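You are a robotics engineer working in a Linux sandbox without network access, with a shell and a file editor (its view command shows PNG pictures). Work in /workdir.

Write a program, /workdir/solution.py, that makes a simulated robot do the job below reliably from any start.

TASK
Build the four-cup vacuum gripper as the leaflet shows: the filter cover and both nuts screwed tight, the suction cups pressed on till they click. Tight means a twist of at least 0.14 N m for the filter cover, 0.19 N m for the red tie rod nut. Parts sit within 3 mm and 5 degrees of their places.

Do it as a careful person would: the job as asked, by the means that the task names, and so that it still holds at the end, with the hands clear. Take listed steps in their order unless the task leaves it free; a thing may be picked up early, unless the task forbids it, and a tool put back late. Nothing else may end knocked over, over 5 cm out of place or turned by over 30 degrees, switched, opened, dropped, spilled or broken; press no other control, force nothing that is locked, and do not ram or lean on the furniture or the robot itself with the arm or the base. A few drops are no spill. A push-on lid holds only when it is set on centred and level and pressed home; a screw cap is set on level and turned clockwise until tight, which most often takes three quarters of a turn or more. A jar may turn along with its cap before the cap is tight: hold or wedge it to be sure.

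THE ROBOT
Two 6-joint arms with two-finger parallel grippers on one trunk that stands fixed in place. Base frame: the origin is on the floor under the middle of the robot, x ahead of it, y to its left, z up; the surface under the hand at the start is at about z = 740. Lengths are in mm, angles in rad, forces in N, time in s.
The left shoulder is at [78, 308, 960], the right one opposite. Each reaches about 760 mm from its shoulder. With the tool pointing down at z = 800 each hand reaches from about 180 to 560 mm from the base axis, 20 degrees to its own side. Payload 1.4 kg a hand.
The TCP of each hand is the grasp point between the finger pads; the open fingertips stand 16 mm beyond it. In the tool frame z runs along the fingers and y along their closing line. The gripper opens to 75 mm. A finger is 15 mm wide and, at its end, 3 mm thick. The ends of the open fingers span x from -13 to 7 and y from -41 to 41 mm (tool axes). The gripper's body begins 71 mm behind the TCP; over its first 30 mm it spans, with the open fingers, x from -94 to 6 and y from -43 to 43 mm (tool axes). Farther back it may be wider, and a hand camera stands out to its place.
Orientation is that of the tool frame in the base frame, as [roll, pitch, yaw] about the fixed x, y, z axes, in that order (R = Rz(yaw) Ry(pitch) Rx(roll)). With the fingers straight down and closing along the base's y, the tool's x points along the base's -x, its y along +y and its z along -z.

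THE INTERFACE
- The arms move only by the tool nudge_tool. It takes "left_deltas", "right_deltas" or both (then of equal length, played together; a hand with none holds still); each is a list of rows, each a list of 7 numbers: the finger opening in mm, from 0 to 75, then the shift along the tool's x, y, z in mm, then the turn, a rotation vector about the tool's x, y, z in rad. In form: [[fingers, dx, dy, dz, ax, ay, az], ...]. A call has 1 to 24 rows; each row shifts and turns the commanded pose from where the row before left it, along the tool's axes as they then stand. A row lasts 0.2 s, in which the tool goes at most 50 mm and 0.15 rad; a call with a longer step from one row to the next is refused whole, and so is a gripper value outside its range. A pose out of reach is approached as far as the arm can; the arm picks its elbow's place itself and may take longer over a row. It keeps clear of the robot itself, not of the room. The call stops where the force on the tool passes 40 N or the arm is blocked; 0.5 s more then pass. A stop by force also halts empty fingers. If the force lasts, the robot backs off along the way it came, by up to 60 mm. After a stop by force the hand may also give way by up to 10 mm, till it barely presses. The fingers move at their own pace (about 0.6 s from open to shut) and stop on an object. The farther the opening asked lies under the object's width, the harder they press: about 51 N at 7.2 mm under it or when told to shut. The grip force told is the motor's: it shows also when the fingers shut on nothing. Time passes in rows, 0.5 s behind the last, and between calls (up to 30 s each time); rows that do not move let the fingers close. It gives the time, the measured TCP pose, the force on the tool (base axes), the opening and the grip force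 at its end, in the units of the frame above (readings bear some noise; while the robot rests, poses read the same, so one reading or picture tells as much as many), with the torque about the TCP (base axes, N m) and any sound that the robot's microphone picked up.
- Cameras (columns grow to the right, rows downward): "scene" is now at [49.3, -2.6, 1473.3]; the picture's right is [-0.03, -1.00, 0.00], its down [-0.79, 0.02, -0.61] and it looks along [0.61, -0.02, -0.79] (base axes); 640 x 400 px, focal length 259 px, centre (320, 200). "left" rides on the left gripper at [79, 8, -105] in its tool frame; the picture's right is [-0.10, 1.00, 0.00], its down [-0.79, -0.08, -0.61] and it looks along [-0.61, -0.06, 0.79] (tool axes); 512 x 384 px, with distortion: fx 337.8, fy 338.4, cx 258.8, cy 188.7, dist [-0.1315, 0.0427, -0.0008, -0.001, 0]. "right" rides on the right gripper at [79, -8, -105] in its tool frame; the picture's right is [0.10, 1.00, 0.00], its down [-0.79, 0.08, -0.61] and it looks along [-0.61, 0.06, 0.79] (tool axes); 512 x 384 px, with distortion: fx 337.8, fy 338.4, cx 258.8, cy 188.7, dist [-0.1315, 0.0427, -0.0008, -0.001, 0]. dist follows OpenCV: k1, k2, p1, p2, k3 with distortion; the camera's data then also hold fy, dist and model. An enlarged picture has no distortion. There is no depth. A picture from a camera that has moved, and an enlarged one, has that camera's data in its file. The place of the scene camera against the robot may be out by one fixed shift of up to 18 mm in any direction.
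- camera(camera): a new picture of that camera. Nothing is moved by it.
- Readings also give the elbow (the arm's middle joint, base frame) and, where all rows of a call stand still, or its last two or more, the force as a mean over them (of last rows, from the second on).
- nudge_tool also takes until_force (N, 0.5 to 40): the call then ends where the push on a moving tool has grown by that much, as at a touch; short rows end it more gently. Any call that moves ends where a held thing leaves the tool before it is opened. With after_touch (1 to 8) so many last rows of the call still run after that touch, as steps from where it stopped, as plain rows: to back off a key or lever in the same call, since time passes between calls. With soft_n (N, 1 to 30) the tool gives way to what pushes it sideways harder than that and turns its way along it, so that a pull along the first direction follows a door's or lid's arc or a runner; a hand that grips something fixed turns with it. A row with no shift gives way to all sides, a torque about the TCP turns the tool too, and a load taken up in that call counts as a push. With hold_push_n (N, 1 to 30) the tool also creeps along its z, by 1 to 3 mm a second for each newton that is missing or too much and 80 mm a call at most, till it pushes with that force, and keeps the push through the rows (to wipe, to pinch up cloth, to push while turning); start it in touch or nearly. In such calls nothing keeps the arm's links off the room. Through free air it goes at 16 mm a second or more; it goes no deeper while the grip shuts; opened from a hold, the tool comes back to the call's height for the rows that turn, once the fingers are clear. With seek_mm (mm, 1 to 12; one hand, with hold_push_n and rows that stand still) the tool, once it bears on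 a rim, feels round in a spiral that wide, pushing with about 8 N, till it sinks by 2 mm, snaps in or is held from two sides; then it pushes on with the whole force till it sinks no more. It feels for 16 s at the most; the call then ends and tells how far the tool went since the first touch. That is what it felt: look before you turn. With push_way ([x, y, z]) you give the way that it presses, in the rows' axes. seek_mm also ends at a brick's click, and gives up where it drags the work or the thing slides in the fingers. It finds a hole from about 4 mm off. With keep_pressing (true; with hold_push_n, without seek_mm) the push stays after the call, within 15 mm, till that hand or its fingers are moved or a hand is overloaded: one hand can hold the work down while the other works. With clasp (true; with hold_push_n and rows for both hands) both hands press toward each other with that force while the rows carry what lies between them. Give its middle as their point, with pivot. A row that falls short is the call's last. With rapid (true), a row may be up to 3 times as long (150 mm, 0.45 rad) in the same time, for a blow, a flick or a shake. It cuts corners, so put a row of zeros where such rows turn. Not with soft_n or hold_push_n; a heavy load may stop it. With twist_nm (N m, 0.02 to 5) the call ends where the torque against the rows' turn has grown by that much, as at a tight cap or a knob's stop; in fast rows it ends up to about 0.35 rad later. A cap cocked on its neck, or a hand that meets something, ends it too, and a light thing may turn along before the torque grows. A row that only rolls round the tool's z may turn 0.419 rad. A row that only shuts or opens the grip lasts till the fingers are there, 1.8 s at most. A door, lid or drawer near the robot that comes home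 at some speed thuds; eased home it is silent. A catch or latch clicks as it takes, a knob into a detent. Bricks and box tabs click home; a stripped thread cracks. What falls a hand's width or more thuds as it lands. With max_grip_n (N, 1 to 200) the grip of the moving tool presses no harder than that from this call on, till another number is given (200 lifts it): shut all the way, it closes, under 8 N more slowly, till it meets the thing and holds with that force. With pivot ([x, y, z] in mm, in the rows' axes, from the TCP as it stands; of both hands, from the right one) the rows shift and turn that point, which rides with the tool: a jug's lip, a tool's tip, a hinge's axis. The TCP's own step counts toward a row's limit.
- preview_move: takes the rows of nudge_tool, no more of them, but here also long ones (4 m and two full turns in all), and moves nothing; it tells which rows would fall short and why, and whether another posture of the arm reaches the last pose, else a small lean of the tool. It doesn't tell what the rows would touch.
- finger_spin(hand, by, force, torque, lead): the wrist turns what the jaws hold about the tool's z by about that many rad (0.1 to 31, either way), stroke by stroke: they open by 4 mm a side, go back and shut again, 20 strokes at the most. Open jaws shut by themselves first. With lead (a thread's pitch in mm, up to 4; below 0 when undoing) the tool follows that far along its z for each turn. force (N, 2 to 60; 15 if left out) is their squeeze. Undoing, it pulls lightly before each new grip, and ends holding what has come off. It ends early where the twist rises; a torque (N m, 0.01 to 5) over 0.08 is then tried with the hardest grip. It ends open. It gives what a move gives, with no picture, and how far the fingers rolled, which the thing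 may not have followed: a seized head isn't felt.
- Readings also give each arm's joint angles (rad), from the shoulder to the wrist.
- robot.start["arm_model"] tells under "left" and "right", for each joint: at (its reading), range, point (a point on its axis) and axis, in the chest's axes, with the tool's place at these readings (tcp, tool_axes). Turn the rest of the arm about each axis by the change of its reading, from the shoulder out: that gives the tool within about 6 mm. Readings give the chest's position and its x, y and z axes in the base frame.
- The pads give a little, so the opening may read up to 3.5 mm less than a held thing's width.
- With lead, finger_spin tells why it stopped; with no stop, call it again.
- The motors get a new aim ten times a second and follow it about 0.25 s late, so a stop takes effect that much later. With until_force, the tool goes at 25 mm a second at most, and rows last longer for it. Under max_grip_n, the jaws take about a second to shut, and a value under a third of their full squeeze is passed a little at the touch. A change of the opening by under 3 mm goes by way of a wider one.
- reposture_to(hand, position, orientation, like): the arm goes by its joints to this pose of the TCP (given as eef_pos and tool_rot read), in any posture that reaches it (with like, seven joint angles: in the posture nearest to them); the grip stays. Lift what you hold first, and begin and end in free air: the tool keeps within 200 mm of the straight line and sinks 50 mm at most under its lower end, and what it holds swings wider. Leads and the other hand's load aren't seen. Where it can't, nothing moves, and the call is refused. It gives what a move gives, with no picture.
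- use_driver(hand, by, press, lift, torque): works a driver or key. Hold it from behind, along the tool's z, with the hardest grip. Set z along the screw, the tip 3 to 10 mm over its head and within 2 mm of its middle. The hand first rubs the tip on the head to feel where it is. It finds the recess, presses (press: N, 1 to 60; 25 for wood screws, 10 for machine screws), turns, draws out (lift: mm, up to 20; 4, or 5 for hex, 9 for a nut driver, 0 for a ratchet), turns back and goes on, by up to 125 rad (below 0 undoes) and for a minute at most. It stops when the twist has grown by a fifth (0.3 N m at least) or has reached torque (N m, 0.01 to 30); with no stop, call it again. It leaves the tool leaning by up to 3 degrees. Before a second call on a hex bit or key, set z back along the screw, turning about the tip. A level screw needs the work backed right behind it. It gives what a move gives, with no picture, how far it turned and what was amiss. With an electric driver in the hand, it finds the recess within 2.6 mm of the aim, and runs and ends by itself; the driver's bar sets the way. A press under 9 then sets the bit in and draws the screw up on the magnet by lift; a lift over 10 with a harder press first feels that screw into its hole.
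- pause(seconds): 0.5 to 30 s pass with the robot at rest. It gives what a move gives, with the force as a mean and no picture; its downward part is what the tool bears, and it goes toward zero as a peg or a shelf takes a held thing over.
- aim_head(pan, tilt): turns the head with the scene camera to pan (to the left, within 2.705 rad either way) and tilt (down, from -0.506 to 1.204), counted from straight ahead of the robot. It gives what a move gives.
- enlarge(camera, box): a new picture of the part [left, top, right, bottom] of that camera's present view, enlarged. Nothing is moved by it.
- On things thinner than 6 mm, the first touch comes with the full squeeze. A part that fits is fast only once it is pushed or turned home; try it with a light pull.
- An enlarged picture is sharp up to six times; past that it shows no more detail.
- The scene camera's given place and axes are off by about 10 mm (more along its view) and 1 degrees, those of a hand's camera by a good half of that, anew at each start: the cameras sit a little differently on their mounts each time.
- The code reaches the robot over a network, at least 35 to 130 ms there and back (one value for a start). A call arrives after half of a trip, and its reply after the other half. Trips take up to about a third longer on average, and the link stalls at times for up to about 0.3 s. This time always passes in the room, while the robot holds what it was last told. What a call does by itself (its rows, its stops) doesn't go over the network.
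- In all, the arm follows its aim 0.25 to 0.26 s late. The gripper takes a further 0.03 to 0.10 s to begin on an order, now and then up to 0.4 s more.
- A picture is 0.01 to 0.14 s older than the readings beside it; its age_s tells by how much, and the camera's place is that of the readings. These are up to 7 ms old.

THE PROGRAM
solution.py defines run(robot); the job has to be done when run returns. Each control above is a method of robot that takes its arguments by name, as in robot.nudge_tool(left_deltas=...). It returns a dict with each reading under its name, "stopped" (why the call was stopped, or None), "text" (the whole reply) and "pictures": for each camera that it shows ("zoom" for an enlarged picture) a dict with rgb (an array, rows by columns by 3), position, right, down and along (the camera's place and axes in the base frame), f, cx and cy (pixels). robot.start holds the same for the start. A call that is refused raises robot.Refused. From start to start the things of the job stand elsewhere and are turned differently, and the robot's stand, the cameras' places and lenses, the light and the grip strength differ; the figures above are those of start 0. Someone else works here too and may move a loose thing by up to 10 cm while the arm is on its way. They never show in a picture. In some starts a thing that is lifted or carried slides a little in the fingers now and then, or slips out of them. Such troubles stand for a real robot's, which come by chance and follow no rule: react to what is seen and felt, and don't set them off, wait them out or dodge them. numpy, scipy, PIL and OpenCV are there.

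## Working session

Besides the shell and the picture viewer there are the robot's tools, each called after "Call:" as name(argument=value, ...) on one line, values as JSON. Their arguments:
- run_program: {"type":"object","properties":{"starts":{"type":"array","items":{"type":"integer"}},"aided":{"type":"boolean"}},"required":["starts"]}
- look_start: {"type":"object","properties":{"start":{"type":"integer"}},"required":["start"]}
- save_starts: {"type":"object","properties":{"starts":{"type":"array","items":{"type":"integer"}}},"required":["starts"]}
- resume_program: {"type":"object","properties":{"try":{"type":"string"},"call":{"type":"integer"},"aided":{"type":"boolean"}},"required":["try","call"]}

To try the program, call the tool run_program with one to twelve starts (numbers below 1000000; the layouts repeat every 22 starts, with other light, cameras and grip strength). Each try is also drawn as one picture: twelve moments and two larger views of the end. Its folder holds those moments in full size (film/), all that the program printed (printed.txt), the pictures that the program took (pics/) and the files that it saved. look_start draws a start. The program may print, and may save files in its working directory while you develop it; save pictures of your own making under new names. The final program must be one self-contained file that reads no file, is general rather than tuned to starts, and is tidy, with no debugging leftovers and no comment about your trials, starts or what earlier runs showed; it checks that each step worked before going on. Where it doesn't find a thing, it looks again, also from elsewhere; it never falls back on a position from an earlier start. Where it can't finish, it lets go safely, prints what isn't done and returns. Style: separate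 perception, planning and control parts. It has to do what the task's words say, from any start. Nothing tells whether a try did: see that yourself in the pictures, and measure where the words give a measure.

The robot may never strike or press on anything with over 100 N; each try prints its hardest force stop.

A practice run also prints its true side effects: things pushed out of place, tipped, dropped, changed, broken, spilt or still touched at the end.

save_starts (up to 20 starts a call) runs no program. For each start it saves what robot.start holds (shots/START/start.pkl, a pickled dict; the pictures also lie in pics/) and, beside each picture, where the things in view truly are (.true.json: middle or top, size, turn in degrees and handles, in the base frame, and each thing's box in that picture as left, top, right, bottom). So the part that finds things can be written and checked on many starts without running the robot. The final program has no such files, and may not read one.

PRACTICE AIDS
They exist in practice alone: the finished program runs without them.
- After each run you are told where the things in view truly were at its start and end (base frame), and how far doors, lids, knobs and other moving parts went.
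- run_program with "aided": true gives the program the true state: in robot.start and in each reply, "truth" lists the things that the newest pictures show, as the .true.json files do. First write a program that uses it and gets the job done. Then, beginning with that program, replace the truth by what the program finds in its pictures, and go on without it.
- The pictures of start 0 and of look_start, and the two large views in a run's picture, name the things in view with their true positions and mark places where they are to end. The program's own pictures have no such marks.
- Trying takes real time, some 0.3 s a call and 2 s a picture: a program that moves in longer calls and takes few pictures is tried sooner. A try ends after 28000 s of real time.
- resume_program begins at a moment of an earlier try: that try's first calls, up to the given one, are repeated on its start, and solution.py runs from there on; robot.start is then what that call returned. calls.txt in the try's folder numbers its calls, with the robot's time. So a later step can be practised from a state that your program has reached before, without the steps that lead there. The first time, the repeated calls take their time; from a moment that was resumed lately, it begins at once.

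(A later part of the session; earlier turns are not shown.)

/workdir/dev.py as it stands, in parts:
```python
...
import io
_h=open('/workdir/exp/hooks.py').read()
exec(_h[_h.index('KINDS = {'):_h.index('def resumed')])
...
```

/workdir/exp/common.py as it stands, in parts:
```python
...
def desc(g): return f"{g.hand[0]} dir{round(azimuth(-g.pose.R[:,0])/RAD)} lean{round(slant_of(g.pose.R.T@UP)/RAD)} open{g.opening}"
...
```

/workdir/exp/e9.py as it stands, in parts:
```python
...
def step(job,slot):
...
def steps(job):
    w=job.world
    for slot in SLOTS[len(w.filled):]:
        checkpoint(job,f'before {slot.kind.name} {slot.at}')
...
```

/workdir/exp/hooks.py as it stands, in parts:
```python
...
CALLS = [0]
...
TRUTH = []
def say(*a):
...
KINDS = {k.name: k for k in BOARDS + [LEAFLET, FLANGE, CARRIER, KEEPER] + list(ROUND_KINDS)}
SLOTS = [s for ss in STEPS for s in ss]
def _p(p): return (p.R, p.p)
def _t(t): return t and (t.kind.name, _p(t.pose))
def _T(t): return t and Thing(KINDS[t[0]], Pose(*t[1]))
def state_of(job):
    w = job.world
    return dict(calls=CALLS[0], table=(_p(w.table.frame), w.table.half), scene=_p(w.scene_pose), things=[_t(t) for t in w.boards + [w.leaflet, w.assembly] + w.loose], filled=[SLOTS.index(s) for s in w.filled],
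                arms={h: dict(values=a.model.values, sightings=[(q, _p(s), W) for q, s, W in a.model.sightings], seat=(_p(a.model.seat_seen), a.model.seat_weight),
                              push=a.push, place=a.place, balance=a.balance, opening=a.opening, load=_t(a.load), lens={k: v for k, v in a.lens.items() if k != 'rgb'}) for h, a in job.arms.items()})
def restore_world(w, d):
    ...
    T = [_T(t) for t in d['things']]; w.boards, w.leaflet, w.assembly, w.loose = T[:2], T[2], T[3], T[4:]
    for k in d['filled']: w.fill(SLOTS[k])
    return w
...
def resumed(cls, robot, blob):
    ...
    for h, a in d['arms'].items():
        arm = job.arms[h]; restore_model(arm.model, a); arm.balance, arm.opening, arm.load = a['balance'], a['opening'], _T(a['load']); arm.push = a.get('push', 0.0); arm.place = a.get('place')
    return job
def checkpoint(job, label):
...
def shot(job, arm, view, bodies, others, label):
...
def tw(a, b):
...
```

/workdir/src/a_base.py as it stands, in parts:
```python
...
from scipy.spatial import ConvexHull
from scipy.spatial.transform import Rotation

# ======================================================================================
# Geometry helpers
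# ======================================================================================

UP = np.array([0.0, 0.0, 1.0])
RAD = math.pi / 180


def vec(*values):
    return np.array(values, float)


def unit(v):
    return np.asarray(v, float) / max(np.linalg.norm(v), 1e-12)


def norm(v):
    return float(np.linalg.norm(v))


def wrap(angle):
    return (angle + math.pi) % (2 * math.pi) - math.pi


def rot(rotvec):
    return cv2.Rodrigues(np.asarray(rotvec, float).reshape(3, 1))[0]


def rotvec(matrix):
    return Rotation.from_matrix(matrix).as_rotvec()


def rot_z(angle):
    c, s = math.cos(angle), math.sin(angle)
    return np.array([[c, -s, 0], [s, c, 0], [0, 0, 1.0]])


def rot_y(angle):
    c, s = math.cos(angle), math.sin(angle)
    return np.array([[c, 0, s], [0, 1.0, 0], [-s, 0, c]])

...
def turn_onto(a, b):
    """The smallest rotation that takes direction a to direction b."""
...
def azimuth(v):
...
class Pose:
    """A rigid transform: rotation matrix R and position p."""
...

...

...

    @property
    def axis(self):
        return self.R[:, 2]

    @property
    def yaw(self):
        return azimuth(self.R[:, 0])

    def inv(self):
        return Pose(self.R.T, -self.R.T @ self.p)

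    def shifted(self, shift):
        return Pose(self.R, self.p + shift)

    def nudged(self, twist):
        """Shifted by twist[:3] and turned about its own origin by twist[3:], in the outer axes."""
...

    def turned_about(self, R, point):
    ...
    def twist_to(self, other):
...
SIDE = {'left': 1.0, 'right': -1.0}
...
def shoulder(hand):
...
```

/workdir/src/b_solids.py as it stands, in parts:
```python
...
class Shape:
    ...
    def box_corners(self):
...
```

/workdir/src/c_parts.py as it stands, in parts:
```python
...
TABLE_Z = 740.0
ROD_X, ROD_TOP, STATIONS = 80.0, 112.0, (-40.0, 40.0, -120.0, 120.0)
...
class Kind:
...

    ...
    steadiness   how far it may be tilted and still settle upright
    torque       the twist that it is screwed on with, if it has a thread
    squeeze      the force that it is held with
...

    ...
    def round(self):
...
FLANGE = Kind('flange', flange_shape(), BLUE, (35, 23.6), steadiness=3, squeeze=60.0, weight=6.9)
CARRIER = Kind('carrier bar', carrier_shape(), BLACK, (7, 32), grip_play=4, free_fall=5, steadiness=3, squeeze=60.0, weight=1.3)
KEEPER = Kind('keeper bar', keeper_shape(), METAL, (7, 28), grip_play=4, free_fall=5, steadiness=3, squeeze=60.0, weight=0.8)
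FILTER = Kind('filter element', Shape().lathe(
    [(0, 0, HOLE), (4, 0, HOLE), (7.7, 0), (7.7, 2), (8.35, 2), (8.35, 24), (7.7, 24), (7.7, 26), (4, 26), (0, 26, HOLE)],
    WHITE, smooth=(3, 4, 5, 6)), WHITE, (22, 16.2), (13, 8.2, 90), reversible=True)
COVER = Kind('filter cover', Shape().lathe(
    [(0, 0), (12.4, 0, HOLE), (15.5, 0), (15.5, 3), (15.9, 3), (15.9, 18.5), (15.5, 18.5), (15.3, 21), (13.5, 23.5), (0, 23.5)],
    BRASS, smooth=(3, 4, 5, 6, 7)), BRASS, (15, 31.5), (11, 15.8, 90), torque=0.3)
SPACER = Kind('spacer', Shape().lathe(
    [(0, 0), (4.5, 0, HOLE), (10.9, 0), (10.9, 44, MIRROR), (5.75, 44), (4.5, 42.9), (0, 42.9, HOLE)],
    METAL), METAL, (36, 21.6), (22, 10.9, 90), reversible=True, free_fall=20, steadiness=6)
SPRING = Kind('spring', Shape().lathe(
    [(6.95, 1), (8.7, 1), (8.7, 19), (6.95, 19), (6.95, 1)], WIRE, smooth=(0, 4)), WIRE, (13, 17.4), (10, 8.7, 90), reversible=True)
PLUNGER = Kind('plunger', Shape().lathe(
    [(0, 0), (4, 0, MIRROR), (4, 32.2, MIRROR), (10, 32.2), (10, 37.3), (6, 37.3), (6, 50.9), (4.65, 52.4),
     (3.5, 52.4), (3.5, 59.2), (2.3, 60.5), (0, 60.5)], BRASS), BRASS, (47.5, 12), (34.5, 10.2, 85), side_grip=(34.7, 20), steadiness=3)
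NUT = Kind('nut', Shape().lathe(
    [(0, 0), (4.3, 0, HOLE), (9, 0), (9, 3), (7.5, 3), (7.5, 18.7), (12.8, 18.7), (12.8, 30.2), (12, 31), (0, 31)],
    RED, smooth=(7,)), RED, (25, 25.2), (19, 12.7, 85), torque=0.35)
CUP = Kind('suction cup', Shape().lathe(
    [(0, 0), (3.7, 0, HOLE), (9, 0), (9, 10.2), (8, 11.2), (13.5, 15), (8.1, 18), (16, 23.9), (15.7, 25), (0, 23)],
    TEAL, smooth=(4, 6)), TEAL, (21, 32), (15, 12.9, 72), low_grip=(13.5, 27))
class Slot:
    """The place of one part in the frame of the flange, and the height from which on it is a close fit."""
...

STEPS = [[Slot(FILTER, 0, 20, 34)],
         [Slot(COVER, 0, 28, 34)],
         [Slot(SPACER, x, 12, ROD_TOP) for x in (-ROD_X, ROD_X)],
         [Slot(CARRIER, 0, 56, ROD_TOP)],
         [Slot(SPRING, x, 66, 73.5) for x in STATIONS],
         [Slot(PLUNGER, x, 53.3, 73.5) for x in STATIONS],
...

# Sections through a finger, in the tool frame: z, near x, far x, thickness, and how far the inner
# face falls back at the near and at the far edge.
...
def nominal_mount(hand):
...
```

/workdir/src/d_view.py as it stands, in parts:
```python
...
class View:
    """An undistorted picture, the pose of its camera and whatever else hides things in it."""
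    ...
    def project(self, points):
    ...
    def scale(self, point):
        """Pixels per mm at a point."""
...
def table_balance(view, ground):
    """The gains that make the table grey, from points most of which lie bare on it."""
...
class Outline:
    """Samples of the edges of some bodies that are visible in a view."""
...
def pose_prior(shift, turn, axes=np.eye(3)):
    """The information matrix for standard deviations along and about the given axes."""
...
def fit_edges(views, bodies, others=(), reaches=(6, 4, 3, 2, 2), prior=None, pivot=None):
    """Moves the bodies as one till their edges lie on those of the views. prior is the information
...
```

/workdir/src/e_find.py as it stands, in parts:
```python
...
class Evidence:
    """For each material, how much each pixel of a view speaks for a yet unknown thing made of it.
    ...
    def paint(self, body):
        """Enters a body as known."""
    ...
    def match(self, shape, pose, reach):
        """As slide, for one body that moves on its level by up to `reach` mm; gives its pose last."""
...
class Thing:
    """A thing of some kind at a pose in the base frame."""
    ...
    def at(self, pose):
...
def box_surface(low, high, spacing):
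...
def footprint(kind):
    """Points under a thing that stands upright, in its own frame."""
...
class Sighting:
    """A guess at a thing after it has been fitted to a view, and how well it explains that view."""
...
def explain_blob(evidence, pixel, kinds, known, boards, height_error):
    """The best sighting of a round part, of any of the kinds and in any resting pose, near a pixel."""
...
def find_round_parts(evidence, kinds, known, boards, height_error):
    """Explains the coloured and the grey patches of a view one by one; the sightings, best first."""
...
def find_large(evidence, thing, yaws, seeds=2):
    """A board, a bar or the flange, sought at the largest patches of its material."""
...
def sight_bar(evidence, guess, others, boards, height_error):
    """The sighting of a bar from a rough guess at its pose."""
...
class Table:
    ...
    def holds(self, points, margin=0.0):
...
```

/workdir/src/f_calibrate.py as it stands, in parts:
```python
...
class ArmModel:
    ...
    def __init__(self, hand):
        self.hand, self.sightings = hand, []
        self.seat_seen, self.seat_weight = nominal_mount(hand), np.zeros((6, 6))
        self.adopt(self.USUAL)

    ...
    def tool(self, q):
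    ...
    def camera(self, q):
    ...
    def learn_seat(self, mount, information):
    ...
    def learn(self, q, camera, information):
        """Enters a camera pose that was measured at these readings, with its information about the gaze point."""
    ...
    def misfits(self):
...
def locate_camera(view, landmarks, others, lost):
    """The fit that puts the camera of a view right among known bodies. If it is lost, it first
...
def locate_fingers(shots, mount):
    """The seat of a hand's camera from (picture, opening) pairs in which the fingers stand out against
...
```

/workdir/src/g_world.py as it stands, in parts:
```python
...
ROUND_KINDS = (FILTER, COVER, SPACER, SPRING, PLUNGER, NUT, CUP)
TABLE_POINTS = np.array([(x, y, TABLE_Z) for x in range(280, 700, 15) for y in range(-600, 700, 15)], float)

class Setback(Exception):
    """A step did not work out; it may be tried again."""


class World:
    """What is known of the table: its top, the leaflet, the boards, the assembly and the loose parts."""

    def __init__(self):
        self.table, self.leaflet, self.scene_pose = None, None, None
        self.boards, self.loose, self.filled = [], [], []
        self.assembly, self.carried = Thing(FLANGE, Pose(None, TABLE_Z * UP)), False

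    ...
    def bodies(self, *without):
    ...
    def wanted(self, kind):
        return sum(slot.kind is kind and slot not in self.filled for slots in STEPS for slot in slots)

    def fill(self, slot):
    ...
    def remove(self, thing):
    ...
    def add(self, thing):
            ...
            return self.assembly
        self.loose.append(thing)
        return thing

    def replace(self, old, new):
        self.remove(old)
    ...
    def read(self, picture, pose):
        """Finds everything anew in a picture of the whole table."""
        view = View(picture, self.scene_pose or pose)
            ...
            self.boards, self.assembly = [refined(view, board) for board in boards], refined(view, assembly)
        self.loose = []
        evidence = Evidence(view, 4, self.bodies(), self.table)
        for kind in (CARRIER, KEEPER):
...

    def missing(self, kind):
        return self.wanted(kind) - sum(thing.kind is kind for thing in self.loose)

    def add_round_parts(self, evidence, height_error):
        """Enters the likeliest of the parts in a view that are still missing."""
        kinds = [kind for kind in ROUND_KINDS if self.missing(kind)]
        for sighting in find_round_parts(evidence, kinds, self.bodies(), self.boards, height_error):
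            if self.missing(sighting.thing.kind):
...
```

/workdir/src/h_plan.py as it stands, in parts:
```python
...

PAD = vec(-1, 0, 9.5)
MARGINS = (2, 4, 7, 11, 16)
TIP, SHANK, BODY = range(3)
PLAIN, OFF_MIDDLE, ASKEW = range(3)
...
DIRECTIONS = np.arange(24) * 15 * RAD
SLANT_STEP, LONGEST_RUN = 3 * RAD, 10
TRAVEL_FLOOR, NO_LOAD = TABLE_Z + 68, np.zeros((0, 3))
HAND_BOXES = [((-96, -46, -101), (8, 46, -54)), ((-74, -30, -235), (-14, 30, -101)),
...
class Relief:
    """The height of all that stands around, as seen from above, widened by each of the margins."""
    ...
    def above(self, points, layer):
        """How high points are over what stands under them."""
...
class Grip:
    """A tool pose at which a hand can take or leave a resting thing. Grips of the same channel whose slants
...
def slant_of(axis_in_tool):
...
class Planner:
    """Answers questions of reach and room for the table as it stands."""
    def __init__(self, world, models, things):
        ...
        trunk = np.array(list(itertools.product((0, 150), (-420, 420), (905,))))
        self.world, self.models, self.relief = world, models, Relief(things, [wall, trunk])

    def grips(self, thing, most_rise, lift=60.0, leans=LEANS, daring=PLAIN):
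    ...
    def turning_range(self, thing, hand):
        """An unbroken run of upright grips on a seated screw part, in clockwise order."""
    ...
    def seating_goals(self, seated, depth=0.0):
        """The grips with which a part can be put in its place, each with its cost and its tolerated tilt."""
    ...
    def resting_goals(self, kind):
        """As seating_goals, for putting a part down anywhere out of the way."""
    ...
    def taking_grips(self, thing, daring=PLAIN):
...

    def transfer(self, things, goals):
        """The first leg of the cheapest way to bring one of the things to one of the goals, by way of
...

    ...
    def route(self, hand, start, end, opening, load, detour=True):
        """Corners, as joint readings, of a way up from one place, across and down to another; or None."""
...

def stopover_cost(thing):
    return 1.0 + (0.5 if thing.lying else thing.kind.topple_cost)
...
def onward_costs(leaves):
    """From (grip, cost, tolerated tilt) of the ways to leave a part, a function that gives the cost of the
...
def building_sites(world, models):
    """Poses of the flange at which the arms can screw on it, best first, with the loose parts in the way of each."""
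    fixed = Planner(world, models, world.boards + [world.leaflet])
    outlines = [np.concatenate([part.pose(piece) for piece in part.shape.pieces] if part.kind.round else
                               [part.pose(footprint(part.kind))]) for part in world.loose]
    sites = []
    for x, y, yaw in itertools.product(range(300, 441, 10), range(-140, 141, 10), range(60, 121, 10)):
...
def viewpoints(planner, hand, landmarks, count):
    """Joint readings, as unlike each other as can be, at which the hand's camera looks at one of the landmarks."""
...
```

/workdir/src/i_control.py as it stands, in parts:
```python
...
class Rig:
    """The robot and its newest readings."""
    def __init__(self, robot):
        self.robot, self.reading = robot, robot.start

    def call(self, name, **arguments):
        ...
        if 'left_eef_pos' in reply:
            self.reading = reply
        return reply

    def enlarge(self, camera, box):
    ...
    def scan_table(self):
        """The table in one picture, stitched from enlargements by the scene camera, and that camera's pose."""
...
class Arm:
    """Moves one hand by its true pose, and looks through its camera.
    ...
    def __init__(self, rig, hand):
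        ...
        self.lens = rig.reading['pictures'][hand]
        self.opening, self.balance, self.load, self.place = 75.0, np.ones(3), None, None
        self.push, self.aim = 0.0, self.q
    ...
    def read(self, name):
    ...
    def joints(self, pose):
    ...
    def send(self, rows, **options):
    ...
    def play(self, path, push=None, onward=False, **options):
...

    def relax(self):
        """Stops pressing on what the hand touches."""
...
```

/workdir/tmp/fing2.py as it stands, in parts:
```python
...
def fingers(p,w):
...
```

```bash
cd /workdir && python3 - <<'EOF'
def sub(f,a,b,n=1):
    s=open(f).read(); assert a in s,(f,a); open(f,'w').write(s.replace(a,b) if n==0 else s.replace(a,b,n))
def cut(f,a,b,new):
    s=open(f).read(); i=s.index(a); j=s.index(b,i) if b else len(s); open(f,'w').write(s[:i]+new+s[j:])
f='src/g_world.py'
sub(f,"""        self.boards, self.loose, self.filled = [], [], []
""","""        self.boards, self.loose, self.filled, self.seen_close, self.site = [], [], [], [], None
""")
sub(f,'''        self.loose.append(thing)
        return thing
''','''        self.loose.append(thing)
        self.seen_close.append(thing)
        return thing
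''')
sub(f,'''        """Finds everything anew in a picture of the whole table."""''','''        """Finds everything anew in a picture of the whole table. What a hand has seen from close by is kept,
        and so is what was known before and may only be hidden now."""''')
cut(f,"        self.loose = []\n        evidence","    def missing",'''        former, self.carried = self.loose, False
        self.loose = [thing for thing in former if thing in self.seen_close]
        evidence = Evidence(view, 4, self.bodies(), self.table)
        for kind in (CARRIER, KEEPER):
            bar = self.missing(kind) and find_large(evidence, Thing(kind, Pose(None, (TABLE_Z + 6) * UP)), np.arange(0, 180, 6) * RAD)
            if bar:
                self.loose.append(sight_bar(evidence, bar, self.bodies(), self.boards, 0.5).thing)
                evidence.paint(self.loose[-1].body)
        self.add_round_parts(view, 0.5)
        for thing in former:
            if self.missing(thing.kind) and all(norm(thing.middle - other.middle) > 15 for other in self.loose):
                self.loose.append(thing)
        return view

    def parts(self, kind):
        return [thing for thing in self.loose if thing.kind is kind]

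''')
sub(f,"return self.wanted(kind) - sum(thing.kind is kind for thing in self.loose)","return self.wanted(kind) - len(self.parts(kind))")
sub(f,"def add_round_parts(self, evidence, height_error):","def add_round_parts(self, view, height_error):")
sub(f,"""        for sighting in find_round_parts(evidence,""","""        evidence = Evidence(view, 2, self.bodies(), self.table)
        for sighting in find_round_parts(evidence,""")
sub(f,'''class Setback(Exception):
    """A step did not work out; it may be tried again."""
''','''class Setback(Exception):
    """A step did not work out; it may be tried again."""


class Impasse(Exception):
    """A step has been tried often enough."""
''')
s=open(f).read()
s+='''

def sight_part(view, thing, world):
    """The sighting of a thing in a close view of the place where it should be; a round one may have tipped over."""
    others = world.bodies(thing)
    evidence = Evidence(view, 2 ** max(1, round(math.log2(view.scale(thing.middle) / 0.9))), others)
    guess = thing.at(evidence.match(*thing.body, 15)[2])
    if thing.kind in (CARRIER, KEEPER):
        return sight_bar(evidence, guess, others, world.boards, 1.5)
    guesses = [guess]
    if thing.kind.round:
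        other = explain_blob(evidence, view.project(guess.middle), [thing.kind], others, world.boards, 1.0)
        guesses += [other.thing] if other else []
    return max((Sighting(guess, evidence, others, 1.0, (16, 8, 6, 4, 3, 2, 2)) for guess in guesses), key=lambda s: s.worth)


def sight_assembly(view, assembly, others):
    """The fit of the assembly to a view; whatever is amiss with the model of the arm becomes part of its pose."""
    near = fit_edges([view], [assembly.body], others, (12, 8, 6, 4, 3, 2, 2), pose_prior((3, 3, 0.8), (0.004, 0.004, 0.02)))
    far = fit_edges([view], [assembly.body], others, (32, 32, 24, 16, 12, 8, 6, 4, 3, 2, 2), pose_prior((8, 8, 0.8), (0.004, 0.004, 0.1)))
    return far if far.support > near.support + 0.03 else near


def sight_load(view, held, tool, others):
    """The fit of a part that is pinched between the fingers. A spring shows too little of its height and tilt."""
    spreads = ((0.8, 0.3, 0.1), (0.002, 0.003, 0.002)) if held.kind is SPRING else ((0.8, 0.4, 1.2), (0.03, 0.05, 0.01))
    prior = pose_prior(*spreads, tool.R)
    near, far = (fit_edges([view], [held.body], others, reaches + (8, 6, 4, 3, 2, 2), prior * ease, tool(PAD))
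                 for reaches, ease in (((), 1.0), ((32, 24, 16, 12), 0.2)))
    return far if far.support > near.support + 0.02 else near


def sight_height(view, seated, others, most):
    """How far over its seat a part is seen, and the share of its edges that agree with that."""
    prior, tries = pose_prior((0.4, 0.4, 1.5), (0.01, 0.01, 0.01)), []
    for height in np.arange(0, most, 2.5):
        pose = seated.pose.shifted(height * UP)
        fit = fit_edges([view], [(seated.shape, pose)], others, (6, 4, 3, 2), prior)
        tries.append(((fit.motion * pose).p[2] - seated.pose.p[2], fit.support))
    return max(tries, key=lambda t: t[1])
'''
open(f,'w').write(s)
sub('src/c_parts.py',"# Sections through a finger","PAD = vec(-1, 0, 9.5)\n\n# Sections through a finger")
sub('src/h_plan.py',"PAD = vec(-1, 0, 9.5)\n","")
sub('src/h_plan.py',"""        self.world, self.models, self.relief = world, models, Relief(things, [wall, trunk])
""","""        kept_free = [] if world.site is None else [world.site(SITE_AREA)]
        self.world, self.models, self.relief = world, models, Relief(things, [wall, trunk] + kept_free)
""")
sub('src/h_plan.py',"TRAVEL_FLOOR,","SITE_AREA = np.array([(x * sx, y * sy, 0.6) for x, y in ((165, 50), (50, 80)) for sx in (1, -1) for sy in (1, -1)])\nTRAVEL_FLOOR,")
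sub('src/c_parts.py',"torque=0.3)","torque=0.14)")
sub('src/c_parts.py',"torque=0.35)","torque=0.19)")
sub('src/c_parts.py',"the twist that it is screwed on with, if it has a thread","the twist from which on it counts as tight, if it has a thread")

f='src/i_control.py'
sub(f,"self.robot, self.reading = robot, robot.start","self.robot, self.reading, self.clicks = robot, robot.start, 0")
sub(f,"""            self.reading = reply
""","""            self.reading = reply
        self.clicks += 'click' in reply['text']
""")
sub(f,"self.opening, self.balance, self.load, self.place = 75.0, np.ones(3), None, None","self.opening, self.balance, self.load, self.hold = 75.0, np.ones(3), None, None")
sub(f,'''    @property
    def parked(self):''','''    @property
    def twist(self):
        """The torque against a clockwise turn."""
        return float(self.read('ft_torque')[2])

    @property
    def held(self):
        """The load at its place in the base frame."""
        return self.load.at(self.pose * self.load.pose)

    @property
    def parked(self):''')
sub(f,'''    def relax(self):''','''    def seek(self, radius, push=5.0):
        """Lets the robot feel round for the mouth that the load rests beside, and push it in."""
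        way = [float(value) for value in self.pose.R.T @ -UP]
        self.send([[float(self.opening)] + [0.0] * 6] * 2, hold_push_n=push, seek_mm=radius, push_way=way)
        force = self.read('wrist_force')[2]
        self.push, self.aim = force if force > 3 else 0.0, self.q

    def roll(self, goal, step, push=None, onward=False, **options):
        """Goes to a pose by turning evenly about the vertical, by about so many rad a row."""
        start = self.model.tool(self.aim) if onward else self.pose
        twist = start.twist_to(goal)
        count = max(2, math.ceil(norm(twist[3:]) / step), math.ceil(norm(twist[:3]) / 4))
        return self.play([self.joints(start.nudged(twist * k / count)) for k in range(1, count + 1)], push, onward, **options)

    def relax(self):''')
open('src/j_job.py','w').write('''

# ======================================================================================
# Control: getting ready, and handling the parts
# ======================================================================================

HOVER = 40.0
SEARCH_POINTS = [vec(x, y, TABLE_Z) for x in (650, 480, 310) for y in (-300, -80, 140, -520, 360, 560)]


class Handler:
    """Looks at the table, and takes and leaves things with either arm."""

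    def __init__(self, robot):
        self.rig, self.world = Rig(robot), World()
        self.arms = {hand: Arm(self.rig, hand) for hand in SIDE}
        self.models = {hand: arm.model for hand, arm in self.arms.items()}

    def planner(self, *without):
        return Planner(self.world, self.models, self.world.things(*without))

    def go(self, arm, q):
        """Brings an arm to some joint readings by a way that is clear, with the other arm out of that way."""
        for other in self.arms.values():
            if other is not arm:
                self.park(other)
        self.travel(arm, q)

    def travel(self, arm, q):
        load = arm.load.pose(box_surface(*arm.load.shape.box_corners[[0, -1]], 15)) if arm.load else NO_LOAD
        legs = self.planner().route(arm.hand, arm.q, q, max(arm.opening, arm.width), load)
        if legs is None:
            raise Setback('no clear way for the arm was found')
        stopped = arm.travel([corner for leg in legs if leg for corner in leg + leg[-1:]], 0.7 if arm.load else 1.0)
        if stopped:
            raise Setback(f'the arm was stopped on its way: {stopped}')

    def park(self, arm):
        if self.world.table is None:
            arm.travel([arm.parking])
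        elif not arm.parked:
            self.travel(arm, arm.parking)

    def survey(self):
        """Finds everything on the table anew."""
        for arm in self.arms.values():
            self.park(arm)
        self.rig.call('aim_head', pan=0.0, tilt=1.0)
        view = self.world.read(*self.rig.scan_table())
        overview(self, view)  #dev

    def search(self, kind):
        """Looks for a part of which none is known, from the head and then through the hands' cameras."""
        self.survey()
        for point in SEARCH_POINTS:
            if self.world.parts(kind):
                return
            arm = min(self.arms.values(), key=lambda arm: norm(point - shoulder(arm.hand)))
            for q in viewpoints(self.planner(), arm.hand, [point], 1):
                arm.opening = 75.0
                self.go(arm, q)
                view = self.take_bearing(arm)
                self.world.add_round_parts(view, 1.0)
                shot(self, arm, view, self.world.bodies(), [], 'search')  #dev
        if not self.world.parts(kind):
            raise Setback(f'no {kind.name} is to be seen')

    def get_ready(self):
        """Finds the things on the table, and by the large ones where the hands truly are."""
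        world = self.world
        self.survey()
        before = world.boards + [world.assembly]
        for arm in self.arms.values():
            self.calibrate(arm)
        self.survey()
        for old, new in zip(before, world.boards + [world.assembly]):
            if norm(old.middle - new.middle) > 4 or abs(math.sin(old.pose.yaw - new.pose.yaw)) > 0.04:
                raise Setback(f'the {old.kind.name} has been moved')

    def calibrate(self, arm):
        """Learns where a hand and its camera truly are, from views of the flange and the nearer board."""
        flange = self.world.assembly.pose.p
        board = min((board.pose.p for board in self.world.boards), key=lambda p: norm(p - shoulder(arm.hand)))
        arm.model.forget()
        arm.opening = 75.0
        for landmarks in ([flange], [(flange + board) / 2, board]):
            for q in viewpoints(self.planner(), arm.hand, landmarks, 5):
                self.go(arm, q)
                if not arm.model.seat_weight.any():
                    self.find_fingers(arm)
                self.take_bearing(arm)
        say('calibrated', len(arm.model.sightings), np.array([norm(m) for m in arm.model.misfits()]))  #dev
        if len(arm.model.sightings) < 5 or not arm.model.seat_weight.any():
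            raise Setback(f'the {arm.hand} camera does not recognise the table')

    def find_fingers(self, arm):
        shots = []
        for opening in (20.0, 75.0):
            arm.grip(opening)
            shots.append((arm.look().picture, arm.width))
        seat, information, support = locate_fingers(shots[::-1], arm.model.mount)
        if support > 0.7:
            arm.model.learn_seat(seat, information)

    def take_bearing(self, arm):
        """Improves the model of an arm from what its camera sees now, and gives that view."""
        world, view = self.world, arm.look()
        if not arm.model.sightings:
            arm.balance = table_balance(view, TABLE_POINTS)
            view = View(view.picture, view.pose, arm.balance, view.screens)
        fit = locate_camera(view, world.bodies(world.leaflet), [world.leaflet.body], len(arm.model.sightings) < 5)
        if fit.support > 0.62:
            arm.model.learn(arm.q, view.pose, fit.information)
        view.pose = arm.model.camera(arm.q)
        return view

    def sight(self, arm, thing):
        """A thing at the pose where the hand's camera finds it, close to where it was thought to be."""
        view = arm.look(thing.pose(thing.shape.box_corners), 256)
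        sighting = sight_part(view, thing, self.world)
        shot(self, arm, view, [sighting.thing.body], self.world.bodies(thing), 'sight')  #dev
        say('sight', thing.kind.name, round(sighting.fit.support, 2), round(float(sighting.share), 2), tw(thing.pose, sighting.thing.pose), versus(sighting.thing))  #dev
        if sighting.share < 0.22 or sighting.fit.support < 0.35:
            self.world.remove(thing)
            raise Setback(f'the {thing.kind.name} is not where it was')
        return self.world.replace(thing, sighting.thing)

    def take(self, thing, grip):
        """Picks a thing up with the grip that comes closest to the planned one, unless a close look calls for a new plan."""
        arm, kind = self.arms[grip.hand], thing.kind
        arm.opening = grip.opening
        self.go(arm, arm.joints(grip.pose.shifted(HOVER * UP)))
        thing = self.sight(arm, thing)
        grip = self.planner(*[thing] * (not kind.round)).grip_like(grip, thing)
        if grip is None:
            return False
        arm.opening = grip.opening
        top = thing.pose(thing.shape.extremes)[:, 2].max() if kind.round else 0.0
        clear = max(6.0, top + 3 - grip.pose((0, 0, 16))[2])
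        arm.descend(grip.pose, (clear + 6, clear, 0))
        say('at grip', tw(arm.pose, grip.pose))  #dev
        arm.grip(0.0, max_grip_n=kind.squeeze)
        arm.load, arm.hold = pinched(grip.thing.at(arm.pose.inv() * grip.thing.pose), grip.place), grip
        self.world.remove(thing)
        if abs(arm.width - grip.place[1]) > 4:
            say('width', arm.width, grip.place[1])  #dev
            self.let_go(arm, grip.opening)
            raise Setback(f'the fingers missed the {kind.name}')
        arm.move(arm.pose.shifted(HOVER * UP), 7, -kind.weight)
        self.inspect(arm)
        return True

    def check_hold(self, arm):
        if arm.width < arm.hold.place[1] - 8:
            kind, arm.load = arm.load.kind, None
            raise Setback(f'the {kind.name} has slipped out of the fingers')

    def inspect(self, arm):
        """Finds how the load lies in the fingers."""
        held = arm.held
        view = arm.look(held.pose(held.shape.box_corners), 170)
        self.check_hold(arm)
        fit = sight_load(view, held, arm.pose, self.world.bodies())
        arm.load = held.at(arm.pose.inv() * fit.motion * held.pose)
        shot(self, arm, view, [arm.held.body], [], 'load')  #dev
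        pad = Pose(None, arm.hold.place[0] * UP)  #dev
        say('load', round(fit.support, 2), tw(arm.pose.inv() * held.pose * pad, arm.load.pose * pad), 'at', (arm.load.pose * pad).p, arm.width, versus(arm.held))  #dev

    def let_go(self, arm, opening, rise=HOVER):
        arm.grip(min(75.0, opening))
        arm.load = None
        arm.move(arm.pose.shifted(rise * UP), 8, 0.0)

    def put_down(self, arm, grip):
        """Leaves the load on the table, as near to the resting pose of the planned grip as the hand allows."""
        self.go(arm, arm.joints(grip.pose.shifted(25 * UP)))
        self.inspect(arm)
        pose, rise = self.planner().leaving_pose(arm.load, grip)
        say('put down', rise)  #dev
        arm.descend(pose.shifted(max(0.0, rise - 1.5) * UP), (10, 4, -2 if rise < 1.5 else 0))
        arm.relax()
        rest = arm.held
        self.let_go(arm, grip.opening)
        return self.sight(arm, self.world.add(settled(rest, grip.thing)))

    def fetch(self, things, goals_of):
        """Takes one of some things of a kind, by way of stopovers if need be, with a grip that suits one of
        the goals that a planner is asked for. Gives the arm and the grip of that goal."""
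        world, kind = self.world, things[0].kind
        for _ in range(10):
            planner = self.planner(*things * (not kind.round))
            goals = goals_of(planner)
            leg = planner.transfer(things, goals)
            if leg is None:
                self.make_room(things, bool(goals))
                continue
            _, thing, taking, leaving = leg
            arm, last = self.arms[taking.hand], any(leaving is goal[0] for goal in goals)
            say('PLAN', kind.name, thing.middle, desc(taking), '>', desc(leaving), round(leg[0], 1), 'final' if last else 'stop')  #dev
            if not self.take(thing, taking):
                things = [world.assembly if kind is FLANGE else world.loose[-1]]
            elif last:
                return arm, leaving
            else:
                things = [self.put_down(arm, leaving)]
        raise Setback(f'the {kind.name} could not be brought into the right grip')

    def set_aside(self, thing):
        self.put_down(*self.fetch([thing], lambda planner: planner.resting_goals(thing.kind)))

    def make_room(self, things, seat_is_free):
        """Sets aside a part that keeps the hand from some things, or from the assembly."""
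        hindrance = self.planner().hindrance(things if seat_is_free else [self.world.assembly])
        say('HINDRANCE', hindrance and (hindrance.kind.name, hindrance.middle))  #dev
        if hindrance is None:
            raise Setback(f'no way was found to handle the {things[0].kind.name}')
        self.set_aside(hindrance)

    def free_hands(self):
        """Puts down whatever a hand still holds."""
        for arm in self.arms.values():
            if arm.load:
                arm.grip(0.0)
                if arm.width < arm.hold.place[1] - 8:
                    arm.load = None
                else:
                    self.put_down(arm, onward_costs(self.planner().resting_goals(arm.load.kind))(arm.hold)[1] or arm.hold)


def pinched(load, place):
    """A load as the closing fingers leave it: midway between them and square to their pads."""
    if load.kind in (CARRIER, KEEPER):
        point, across = load.pose((load.pose.inv()(PAD)[0], 0, place[0])), load.pose.R[:, 1]
        turn = turn_onto(across, vec(0, math.copysign(1, across[1]), 0))
    else:
        point, turn = load.pose(place[0] * UP), turn_onto(load.pose.axis, load.pose.axis * (1, 0, 1))
    return load.at(load.pose.turned_about(turn, point).shifted((0, -point[1], 0)))


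def settled(thing, planned):
    """A thing that has been let go near a planned resting pose, as it comes to rest."""
    pose = Pose(turn_onto(thing.pose.axis, planned.pose.axis) @ thing.pose.R, planned.pose.p)
    return thing.at(pose.shifted((thing.middle - pose(thing.shape.middle)) * (1, 1, 0)))
''')
sub('src/h_plan.py','''    def transfer(self''','''    def grip_like(self, grip, thing):
        """The grip on a thing that has been seen anew that comes closest to an earlier one, or None."""
        for daring in (PLAIN, ASKEW):
            alike = [(norm(other.pose.twist_to(grip.pose)[3:]) + 0.1 * other.cost, other) for other in self.taking_grips(thing, daring)
                     if other.channel == grip.channel and abs(wrap(other.slant - grip.slant)) < 4 * RAD
                     and norm(other.pose.twist_to(grip.pose)[3:]) < 0.3]
            if alike:
                return min(alike, key=lambda pair: pair[0])[1]
        return None

    def leaving_pose(self, load, grip):
        """The tool pose that sets a load down like the thing of a grip, and how much higher the hand has to stay."""
        righting = rotvec(turn_onto((grip.pose * load.pose).axis, grip.thing.pose.axis))
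        ground = grip.thing.pose(load.shape.extremes)[:, 2].min()
        for share in (1.0, 0.6, 0.3, 0.0):
            pose = Pose(rot(share * righting) @ grip.pose.R, grip.pose.p)
            rest = load.at(pose * load.pose)
            pose = pose.shifted((grip.thing.middle - rest.middle) * (1, 1, 0) + (ground - rest.pose(load.shape.extremes)[:, 2].min()) * UP)
            rise = self.rise(grip.hand, pose, grip.opening)
            if rise < 2.0:
                break
        return (pose, rise) if rise < 15 else (grip.pose, 3.0)

    def hindrance(self, things):
        """A part that can be set aside and stands close to one of the things; best one whose removal frees it."""
        world, pairs = self.world, []
        for thing, other in itertools.product(things, world.loose):
            gap = cdist(outline_of(thing)[:, :2], outline_of(other)[:, :2]).min()
            if other is not thing and gap < 170:
                frees = thing is not world.assembly and Planner(world, self.models, world.things(thing, other)).taking_grips(thing, ASKEW)
                pairs.append((gap - 200 * bool(frees), other))
        for cost, other in sorted(pairs, key=lambda pair: pair[0]):
            planner = Planner(world, self.models, world.things(*[other] * (not other.kind.round)))
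            if cost < 80 and planner.transfer([other], planner.resting_goals(other.kind)):
                return other
        return None

    def transfer(self''')
sub('src/h_plan.py','''def stopover_cost(thing):''','''def outline_of(thing):
    """Points that cover a thing as seen from above."""
    return thing.pose(np.concatenate(thing.shape.pieces) if thing.kind.round else footprint(thing.kind))


def stopover_cost(thing):''')
cut('src/h_plan.py',"    outlines = [np.concatenate([part.pose(piece)","    sites = []","    outlines = [outline_of(part) for part in world.loose]\n")
sub('src/a_base.py',"from scipy.spatial.transform","from scipy.spatial.distance import cdist\nfrom scipy.spatial.transform")
sub('src/f_calibrate.py','''        self.hand, self.sightings = hand, []
        self.seat_seen, self.seat_weight = nominal_mount(hand), np.zeros((6, 6))
''','''        self.hand = hand
        self.forget()

    def forget(self):
        self.sightings, self.seat_seen, self.seat_weight = [], nominal_mount(self.hand), np.zeros((6, 6))
''')
open('src/k_build.py','w').write('''

# ======================================================================================
# Control: the steps of the leaflet
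# ======================================================================================

ATTEMPTS = 5
OFFSETS = [(0, 0), (0, 0), (2, 0), (-2, 0), (0, 2), (0, -2)]
MOST_STROKES = 40


class Builder(Handler):
    """Puts the parts in their places one after the other."""

    def build(self):
        self.persist(self.get_ready)
        checkpoint(self, 'ready')  #dev
        self.persist(self.set_up_flange)
        self.fill_slots()

    def fill_slots(self):
        for slot in SLOTS[len(self.world.filled):]:
            checkpoint(self, f'before {slot.kind.name} {slot.at[0]}')  #dev
            arm = self.persist(self.place, slot)
            if slot.kind.torque:
                checkpoint(self, f'screw {slot.kind.name} {arm.hand}')  #dev
                self.persist(self.screw, arm, slot)
        checkpoint(self, 'end')  #dev

    def persist(self, step, *arguments):
        """Does a step; after a setback it frees the hands, looks at the table and does it again."""
        for attempt in range(ATTEMPTS):
            try:
                if attempt:
                    self.free_hands()
                    self.survey()
                return step(*arguments)
            except Setback as setback:
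                say('SETBACK', setback)  #dev
                print(f'Setback: {setback}.')
        raise Impasse

    def set_up_flange(self):
        """Stands the flange where the hands can screw on it, after clearing that place."""
        world, world.site = self.world, None
        _, site, in_the_way = min(building_sites(world, self.models), key=lambda site: site[0], default=(None,) * 3)
        if site is None:
            raise Setback('there is no room to build in')
        say('SITE', site.pose.p, round(site.pose.yaw / RAD), [part.kind.name for part in in_the_way])  #dev
        world.site = site.pose
        for part in in_the_way:
            if part in world.loose:
                self.set_aside(part)
        flange = self.put_down(*self.fetch([world.assembly], lambda planner: planner.seating_goals(site)))
        if norm(flange.pose.p - site.pose.p) > 12:
            raise Setback('the flange does not stand where it should')

    def find_assembly(self, arm):
        """Brings the pose of the assembly up to date with what a hand's camera sees."""
        assembly, view = self.world.assembly, arm.look()
        others = self.world.bodies(assembly) + ([arm.held.body] if arm.load else [])
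        fit = sight_assembly(view, assembly, others)
        shot(self, arm, view, [(assembly.shape, fit.motion * assembly.pose)], others, 'assembly')  #dev
        say('assembly', round(fit.support, 2), fit.count, tw(assembly.pose, fit.motion * assembly.pose), versus(assembly.at(fit.motion * assembly.pose)))  #dev
        if fit.support < 0.42:
            raise Setback('the flange is not where it was')
        self.world.replace(assembly, assembly.at(fit.motion * assembly.pose))
        return fit.motion * assembly.pose

    def height_over_seat(self, arm, slot):
        """How far over its seat a part is seen, or None if it is not there."""
        frame = self.find_assembly(arm)
        seated, others = Thing(slot.kind, frame * Pose(None, slot.at)), [(self.world.assembly.shape, frame)]
        view = arm.look(seated.pose(seated.shape.box_corners), 220)
        height, support = sight_height(view, seated, others, min(slot.depth, 20) + 3)
        shot(self, arm, view, [(seated.shape, seated.pose.shifted(height * UP))], others, 'verify')  #dev
        say('VERIFY', slot.kind.name, round(height, 1), round(support, 2), versus(seated))  #dev
        return height if support > 0.0 else None

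    def place(self, slot):
        """Fetches a part and slides it into its place, starts it on its thread or presses it on; gives the arm."""
        world, kind = self.world, slot.kind
        if not world.parts(kind):
            self.search(kind)
        arm, grip = self.fetch(world.parts(kind), lambda planner: planner.seating_goals(world.seat(slot), slot.depth))
        join = self.start_thread if kind.torque else self.press_on if kind is CUP else self.slide_in
        self.hover(arm, slot, grip)
        for x, y in OFFSETS:
            seated = self.line_up(arm, slot, grip)
            along = unit(seated.R[:, 0] * (1, 1, 0))
            seated = seated.shifted(x * along + y * np.cross(UP, along))
            arm.descend(seated.shifted(slot.depth * UP), (9, 5.5, 2.5))
            say('before', x, y, tw(seated.shifted(slot.depth * UP), arm.pose))  #dev
            if join(arm, slot, grip, seated):
                break
            self.check_hold(arm)
            arm.relax()
            arm.move(arm.pose.shifted((seated.p[2] + slot.depth + 14 - arm.pose.p[2]) * UP), 5, -kind.weight)
            if not kind.round:
                self.hover(arm, slot, grip)
        else:
            raise Setback(f'the {kind.name} does not go into its place')
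        self.check_hold(arm)
        arm.relax()
        self.let_go(arm, grip.opening, max(HOVER, slot.depth - 20))
        if self.height_over_seat(arm, slot) is None:
            raise Setback(f'the {kind.name} is not in its place')
        if not kind.torque:
            world.fill(slot)
        return arm

    def hover(self, arm, slot, grip):
        """Brings the load over its place; a bar stays aside, where it does not hide the assembly."""
        mouth = grip.pose.shifted(slot.depth * UP)
        if slot.kind.round:
            self.go(arm, arm.joints(mouth.shifted(30 * UP)))
            arm.move(seating_pose(arm.load, slot, self.find_assembly(arm), grip.pose).shifted((slot.depth + 14) * UP))
        else:
            asides = [mouth.shifted(mouth.R @ (50, side, 0) * (1, 1, 0) + 45 * UP) for side in (-55, 55)]
            self.go(arm, max((arm.model.joints(pose) for pose in asides), key=joint_slack))

    def line_up(self, arm, slot, grip):
        """Looks at the assembly and the load, and gives the tool pose that seats it."""
        frame = self.find_assembly(arm)
        self.inspect(arm)
        seated = seating_pose(arm.load, slot, frame, grip.pose)
        if not slot.kind.round:
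            arm.move(seated.shifted((slot.depth + 25) * UP), 10)
        return seated

    def slide_in(self, arm, slot, grip, seated):
        """Taps the load into the mouth of its place, or feels for that, and slides it down."""
        def left_to_go():
            return arm.pose.p[2] - seated.p[2]

        arm.move(seated.shifted((slot.depth - 6) * UP), 2)
        say('  tap', tw(seated, arm.pose), arm.read('wrist_force'))  #dev
        if left_to_go() > slot.depth - 4:
            arm.seek(3.0)
            say('  seek', tw(seated, arm.pose), arm.read('wrist_force'), first_line(self))  #dev
            if left_to_go() > slot.depth - 4:
                return False
        rise = self.planner().rise(arm.hand, seated, grip.opening)
        rise = min(rise, slot.kind.free_fall) if rise > 2 else 0.0
        arm.move(Pose(seated.R, (*arm.pose.p[:2], seated.p[2] + rise)), 6, 0.0 if rise else 1.5)
        if left_to_go() > rise + 2.5:
            arm.press(7.0)
        say('  SHORT', slot.kind.name, round(rise, 1), tw(seated, arm.pose), arm.read('wrist_force'))  #dev
        return left_to_go() < rise + 3.5

    def start_thread(self, arm, slot, grip, seated):
        """Sets the load on its thread and gives it a first turn."""
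        arm.move(seated.shifted((slot.depth - 8) * UP), 2)
        say('  tap', tw(seated, arm.pose), arm.read('wrist_force'))  #dev
        arm.seek(2.5)
        say('  seek', tw(seated, arm.pose), arm.read('wrist_force'), first_line(self))  #dev
        arm.move(Pose(seated.R, arm.pose.p), push=0.0)
        span = (len(self.planner().turning_range(self.world.seat(slot), arm.hand)) - 1) * DIRECTIONS[1]
        arm.roll(arm.pose.turned_about(rot_z(-span), arm.held.pose.p), 0.08, 4.0)
        say('  turned', round(span / RAD), tw(seated, arm.pose), arm.read('wrist_force'), arm.twist, first_line(self))  #dev
        arm.relax()  #dev
        low = arm.pose  #dev
        arm.move(low.shifted(7 * UP))  #dev
        say('  pull', tw(low, arm.pose), arm.read('wrist_force'))  #dev
        arm.move(low, onward=True)  #dev
        return True

    def press_on(self, arm, slot, grip, seated):
        """Sets a cup on its stud and presses harder and harder till it clicks."""
        clicks = self.rig.clicks
        arm.move(seated.shifted((slot.depth - 8) * UP), 2)
        say('  tap', tw(seated, arm.pose), arm.read('wrist_force'), first_line(self))  #dev
        arm.seek(2.5)
        say('  seek', tw(seated, arm.pose), arm.read('wrist_force'), first_line(self))  #dev
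        arm.move(Pose(seated.R, arm.pose.p), push=0.0)
        arm.grip(0.0, max_grip_n=60.0)
        for push in range(6, 31, 4):
            if self.rig.clicks > clicks:
                break
            arm.press(push)
            say('  press', push, tw(seated, arm.pose), arm.read('wrist_force'), arm.width, first_line(self))  #dev
        return self.rig.clicks > clicks or True

    def regrip(self, arm, slot, squeeze):
        """Grips a part on its thread at the start of a stroke; gives its axis point and the angle of the stroke."""
        for _ in range(2):
            run = self.planner().turning_range(self.world.seat(slot), arm.hand)
            if len(run) < 3:
                raise Setback(f'the hand has no room to turn the {slot.kind.name}')
            if norm(arm.pose.twist_to(run[0].pose)[:3]) > 25:
                self.go(arm, arm.joints(run[0].pose.shifted(HOVER * UP)))
                self.find_assembly(arm)
        arm.roll(run[0].pose, 0.13, 0.0)
        seat = self.world.seat(slot).pose.p
        self.find_assembly(arm)
        shift = (self.world.seat(slot).pose.p - seat) * (1, 1, 0)
        if norm(arm.pose.p - run[0].pose.p - shift) > 1.5:
            arm.move(run[0].pose.shifted(shift))
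        arm.grip(0.0, max_grip_n=squeeze)
        if abs(arm.width - slot.kind.grip[1]) > 4:
            self.let_go(arm, slot.kind.grip[1] + 11)
            raise Setback(f'the fingers missed the {slot.kind.name}')
        return arm.pose(PAD), (len(run) - 1) * DIRECTIONS[1]

    def screw(self, arm, slot):
        """Turns a part down its thread, stroke by stroke, and tightens it once it resists."""
        resists, push, arm.opening = False, 9.0, slot.kind.grip[1] + 11
        for _ in range(MOST_STROKES):
            axis, span = self.regrip(arm, slot, 45.0 if resists else 15.0)
            start, tight = arm.pose, False
            if resists:
                twist = self.tighten(arm, slot, [start.turned_about(rot_z(-angle), axis) for angle in np.arange(0.07, span, 0.07)], push)
                resists, tight = twist > 0.12, twist > 1.35 * slot.kind.torque
                push = min(push + 4 * resists, 21.0)
            else:
                resists = arm.roll(start.turned_about(rot_z(-span), axis), 0.1, 2.5, twist_nm=0.1) or arm.twist > 0.12
                say('stroke', round(span / RAD), tw(start, arm.pose), arm.twist, first_line(self))  #dev
            arm.relax()
            arm.grip(slot.kind.grip[1] + 11)
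            if tight:
                self.let_go(arm, arm.opening)
                self.height_over_seat(arm, slot)
                self.world.fill(slot)
                return
        self.let_go(arm, arm.opening)
        raise Setback(f'the {slot.kind.name} does not get tight')

    def tighten(self, arm, slot, poses, push):
        """Turns in small steps, pressing down so that the flange stays put; gives the twist that was reached."""
        arm.press(push)
        twists = []
        for pose in poses:
            arm.play([arm.joints(pose)] * 2, onward=True)
            twists.append(arm.twist)
            if np.mean(twists[-3:]) > slot.kind.torque + 0.11 or np.sum(np.greater(twists, 0.16)) > 5:
                break
        say('TIGHTEN', push, np.array(twists), tw(poses[len(twists) - 1], arm.pose), first_line(self))  #dev
        return np.mean(twists[-3:])

    def finish(self):
        """Leaves both hands empty and clear, and tells what is not done."""
        try:
            self.free_hands()
            for arm in self.arms.values():
                self.park(arm)
        except Setback as setback:
            print(f'The hands could not be parked: {setback}.')
        left = [slot.kind.name for slot in SLOTS if slot not in self.world.filled]
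        print('Not done: ' + ', '.join(left) + '.' if left else 'The vacuum gripper is built.')


def seating_pose(load, slot, frame, near):
    """The tool pose, turned no more than need be from a given one, that has a load in its place."""
    held = near * load.pose
    if slot.kind.round:
        R = turn_onto(held.axis, frame.axis) @ held.R
    else:
        R = max((frame.R, frame.R @ rot_z(math.pi)), key=lambda R: R[:, 0] @ held.R[:, 0])
    return Pose(R, frame(slot.at)) * load.pose.inv()


def run(robot):
    builder = Builder(robot)
    try:
        builder.build()
    except Impasse:
        print('This step has failed too often.')
    builder.finish()
''')
f='src/c_parts.py'
cut(f,"STEPS = [[","PAD =",'''SLOTS = ([Slot(FILTER, 0, 20, 34), Slot(COVER, 0, 28, 34)]
         + [Slot(SPACER, x, 12, ROD_TOP) for x in (-ROD_X, ROD_X)] + [Slot(CARRIER, 0, 56, ROD_TOP)]
         + [Slot(SPRING, x, 66, 73.5) for x in STATIONS] + [Slot(PLUNGER, x, 53.3, 73.5) for x in STATIONS]
         + [Slot(KEEPER, 0, 92, ROD_TOP)] + [Slot(NUT, x, 100, ROD_TOP) for x in (-ROD_X, ROD_X)]
         + [Slot(CUP, x, 105.7, 113.8) for x in STATIONS])

''')
sub('src/g_world.py',"for slots in STEPS for slot in slots","for slot in SLOTS")
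f='exp/hooks.py'
sub(f,"SLOTS = [s for ss in STEPS for s in ss]\n","")
sub(f,"push=a.push, place=a.place,","push=a.push, hold=a.hold and (_t(a.hold.thing), a.hold.hand, a.hold.channel, _p(a.hold.pose), a.hold.opening, a.hold.cost),")
sub(f,"arm.place = a.get('place')","h = a.get('hold'); arm.hold = h and Grip(_T(h[0]), h[1], h[2], Pose(*h[3]), h[4], h[5])")
sub(f,"return dict(calls=CALLS[0],","return dict(calls=CALLS[0], site=w.site and _p(w.site), close=[t in w.seen_close for t in w.loose],")
sub(f,"    for k in d['filled']","    w.site = d.get('site') and Pose(*d['site']); w.seen_close = [t for t, c in zip(w.loose, d.get('close', [])) if c]\n    for k in d['filled']")
s=open(f).read()
s+='''def desc(g): return f"{g.hand[0]}{g.channel[1] or ''} dir{round(azimuth(-g.pose.R[:,0])/RAD)} lean{round(slant_of(g.pose.R.T@UP)/RAD)} sl{round(g.slant/RAD)} op{g.opening:.0f}"
def first_line(job): return job.rig.reading['text'].split('time_s')[0].strip().replace('\\n', ' | ')[:230]
def versus(thing):
    key = {'carrier bar': 'carrier', 'keeper bar': 'keeper', 'filter element': 'element'}.get(thing.kind.name, thing.kind.name.split()[-1])
    m = thing.pose(thing.kind.shape.middle)
    c = [t for k, t in TRUTH if k == CALLS[0] and key in t['name'] and (key != 'cup' or 'suction' in t['name'])]
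    if not c: return ''
    t = min(c, key=lambda t: norm(vec(*t['centre']) - m))
    return f"TRUE{(vec(*t['centre']) - m).round(1)} tilt{t['tilt']} yaw{t['yaw']}"
def overview(job, view):
    im = (255 * np.clip(view.rgb / np.percentile(view.rgb, 99.5), 0, 1) ** .8).astype(np.uint8)
    for p in Outline(view, job.world.bodies(), (), 3).pixels: im[int(round(p[1])), int(round(p[0]))] = (255, 0, 255)
    cv2.imwrite(f'v{CALLS[0]:04d}_scan.jpg', im[..., ::-1], [1, 88])
    pic = dict(view.picture, rgb=view.picture['rgb'].astype(np.float16))
    pickle.dump(dict(state=state_of(job), picture=pic), open(f'v{CALLS[0]:04d}_scan.pkl', 'wb'))
    w = job.world; say('SURVEY missing', [(k.name, w.missing(k)) for k in ROUND_KINDS + (CARRIER, KEEPER) if w.missing(k)], versus(w.assembly))
'''
open(f,'w').write(s)
EOF
grep -n "STEPS" src/*.py exp/hooks.py dev.py
```

```text
(no output)
```

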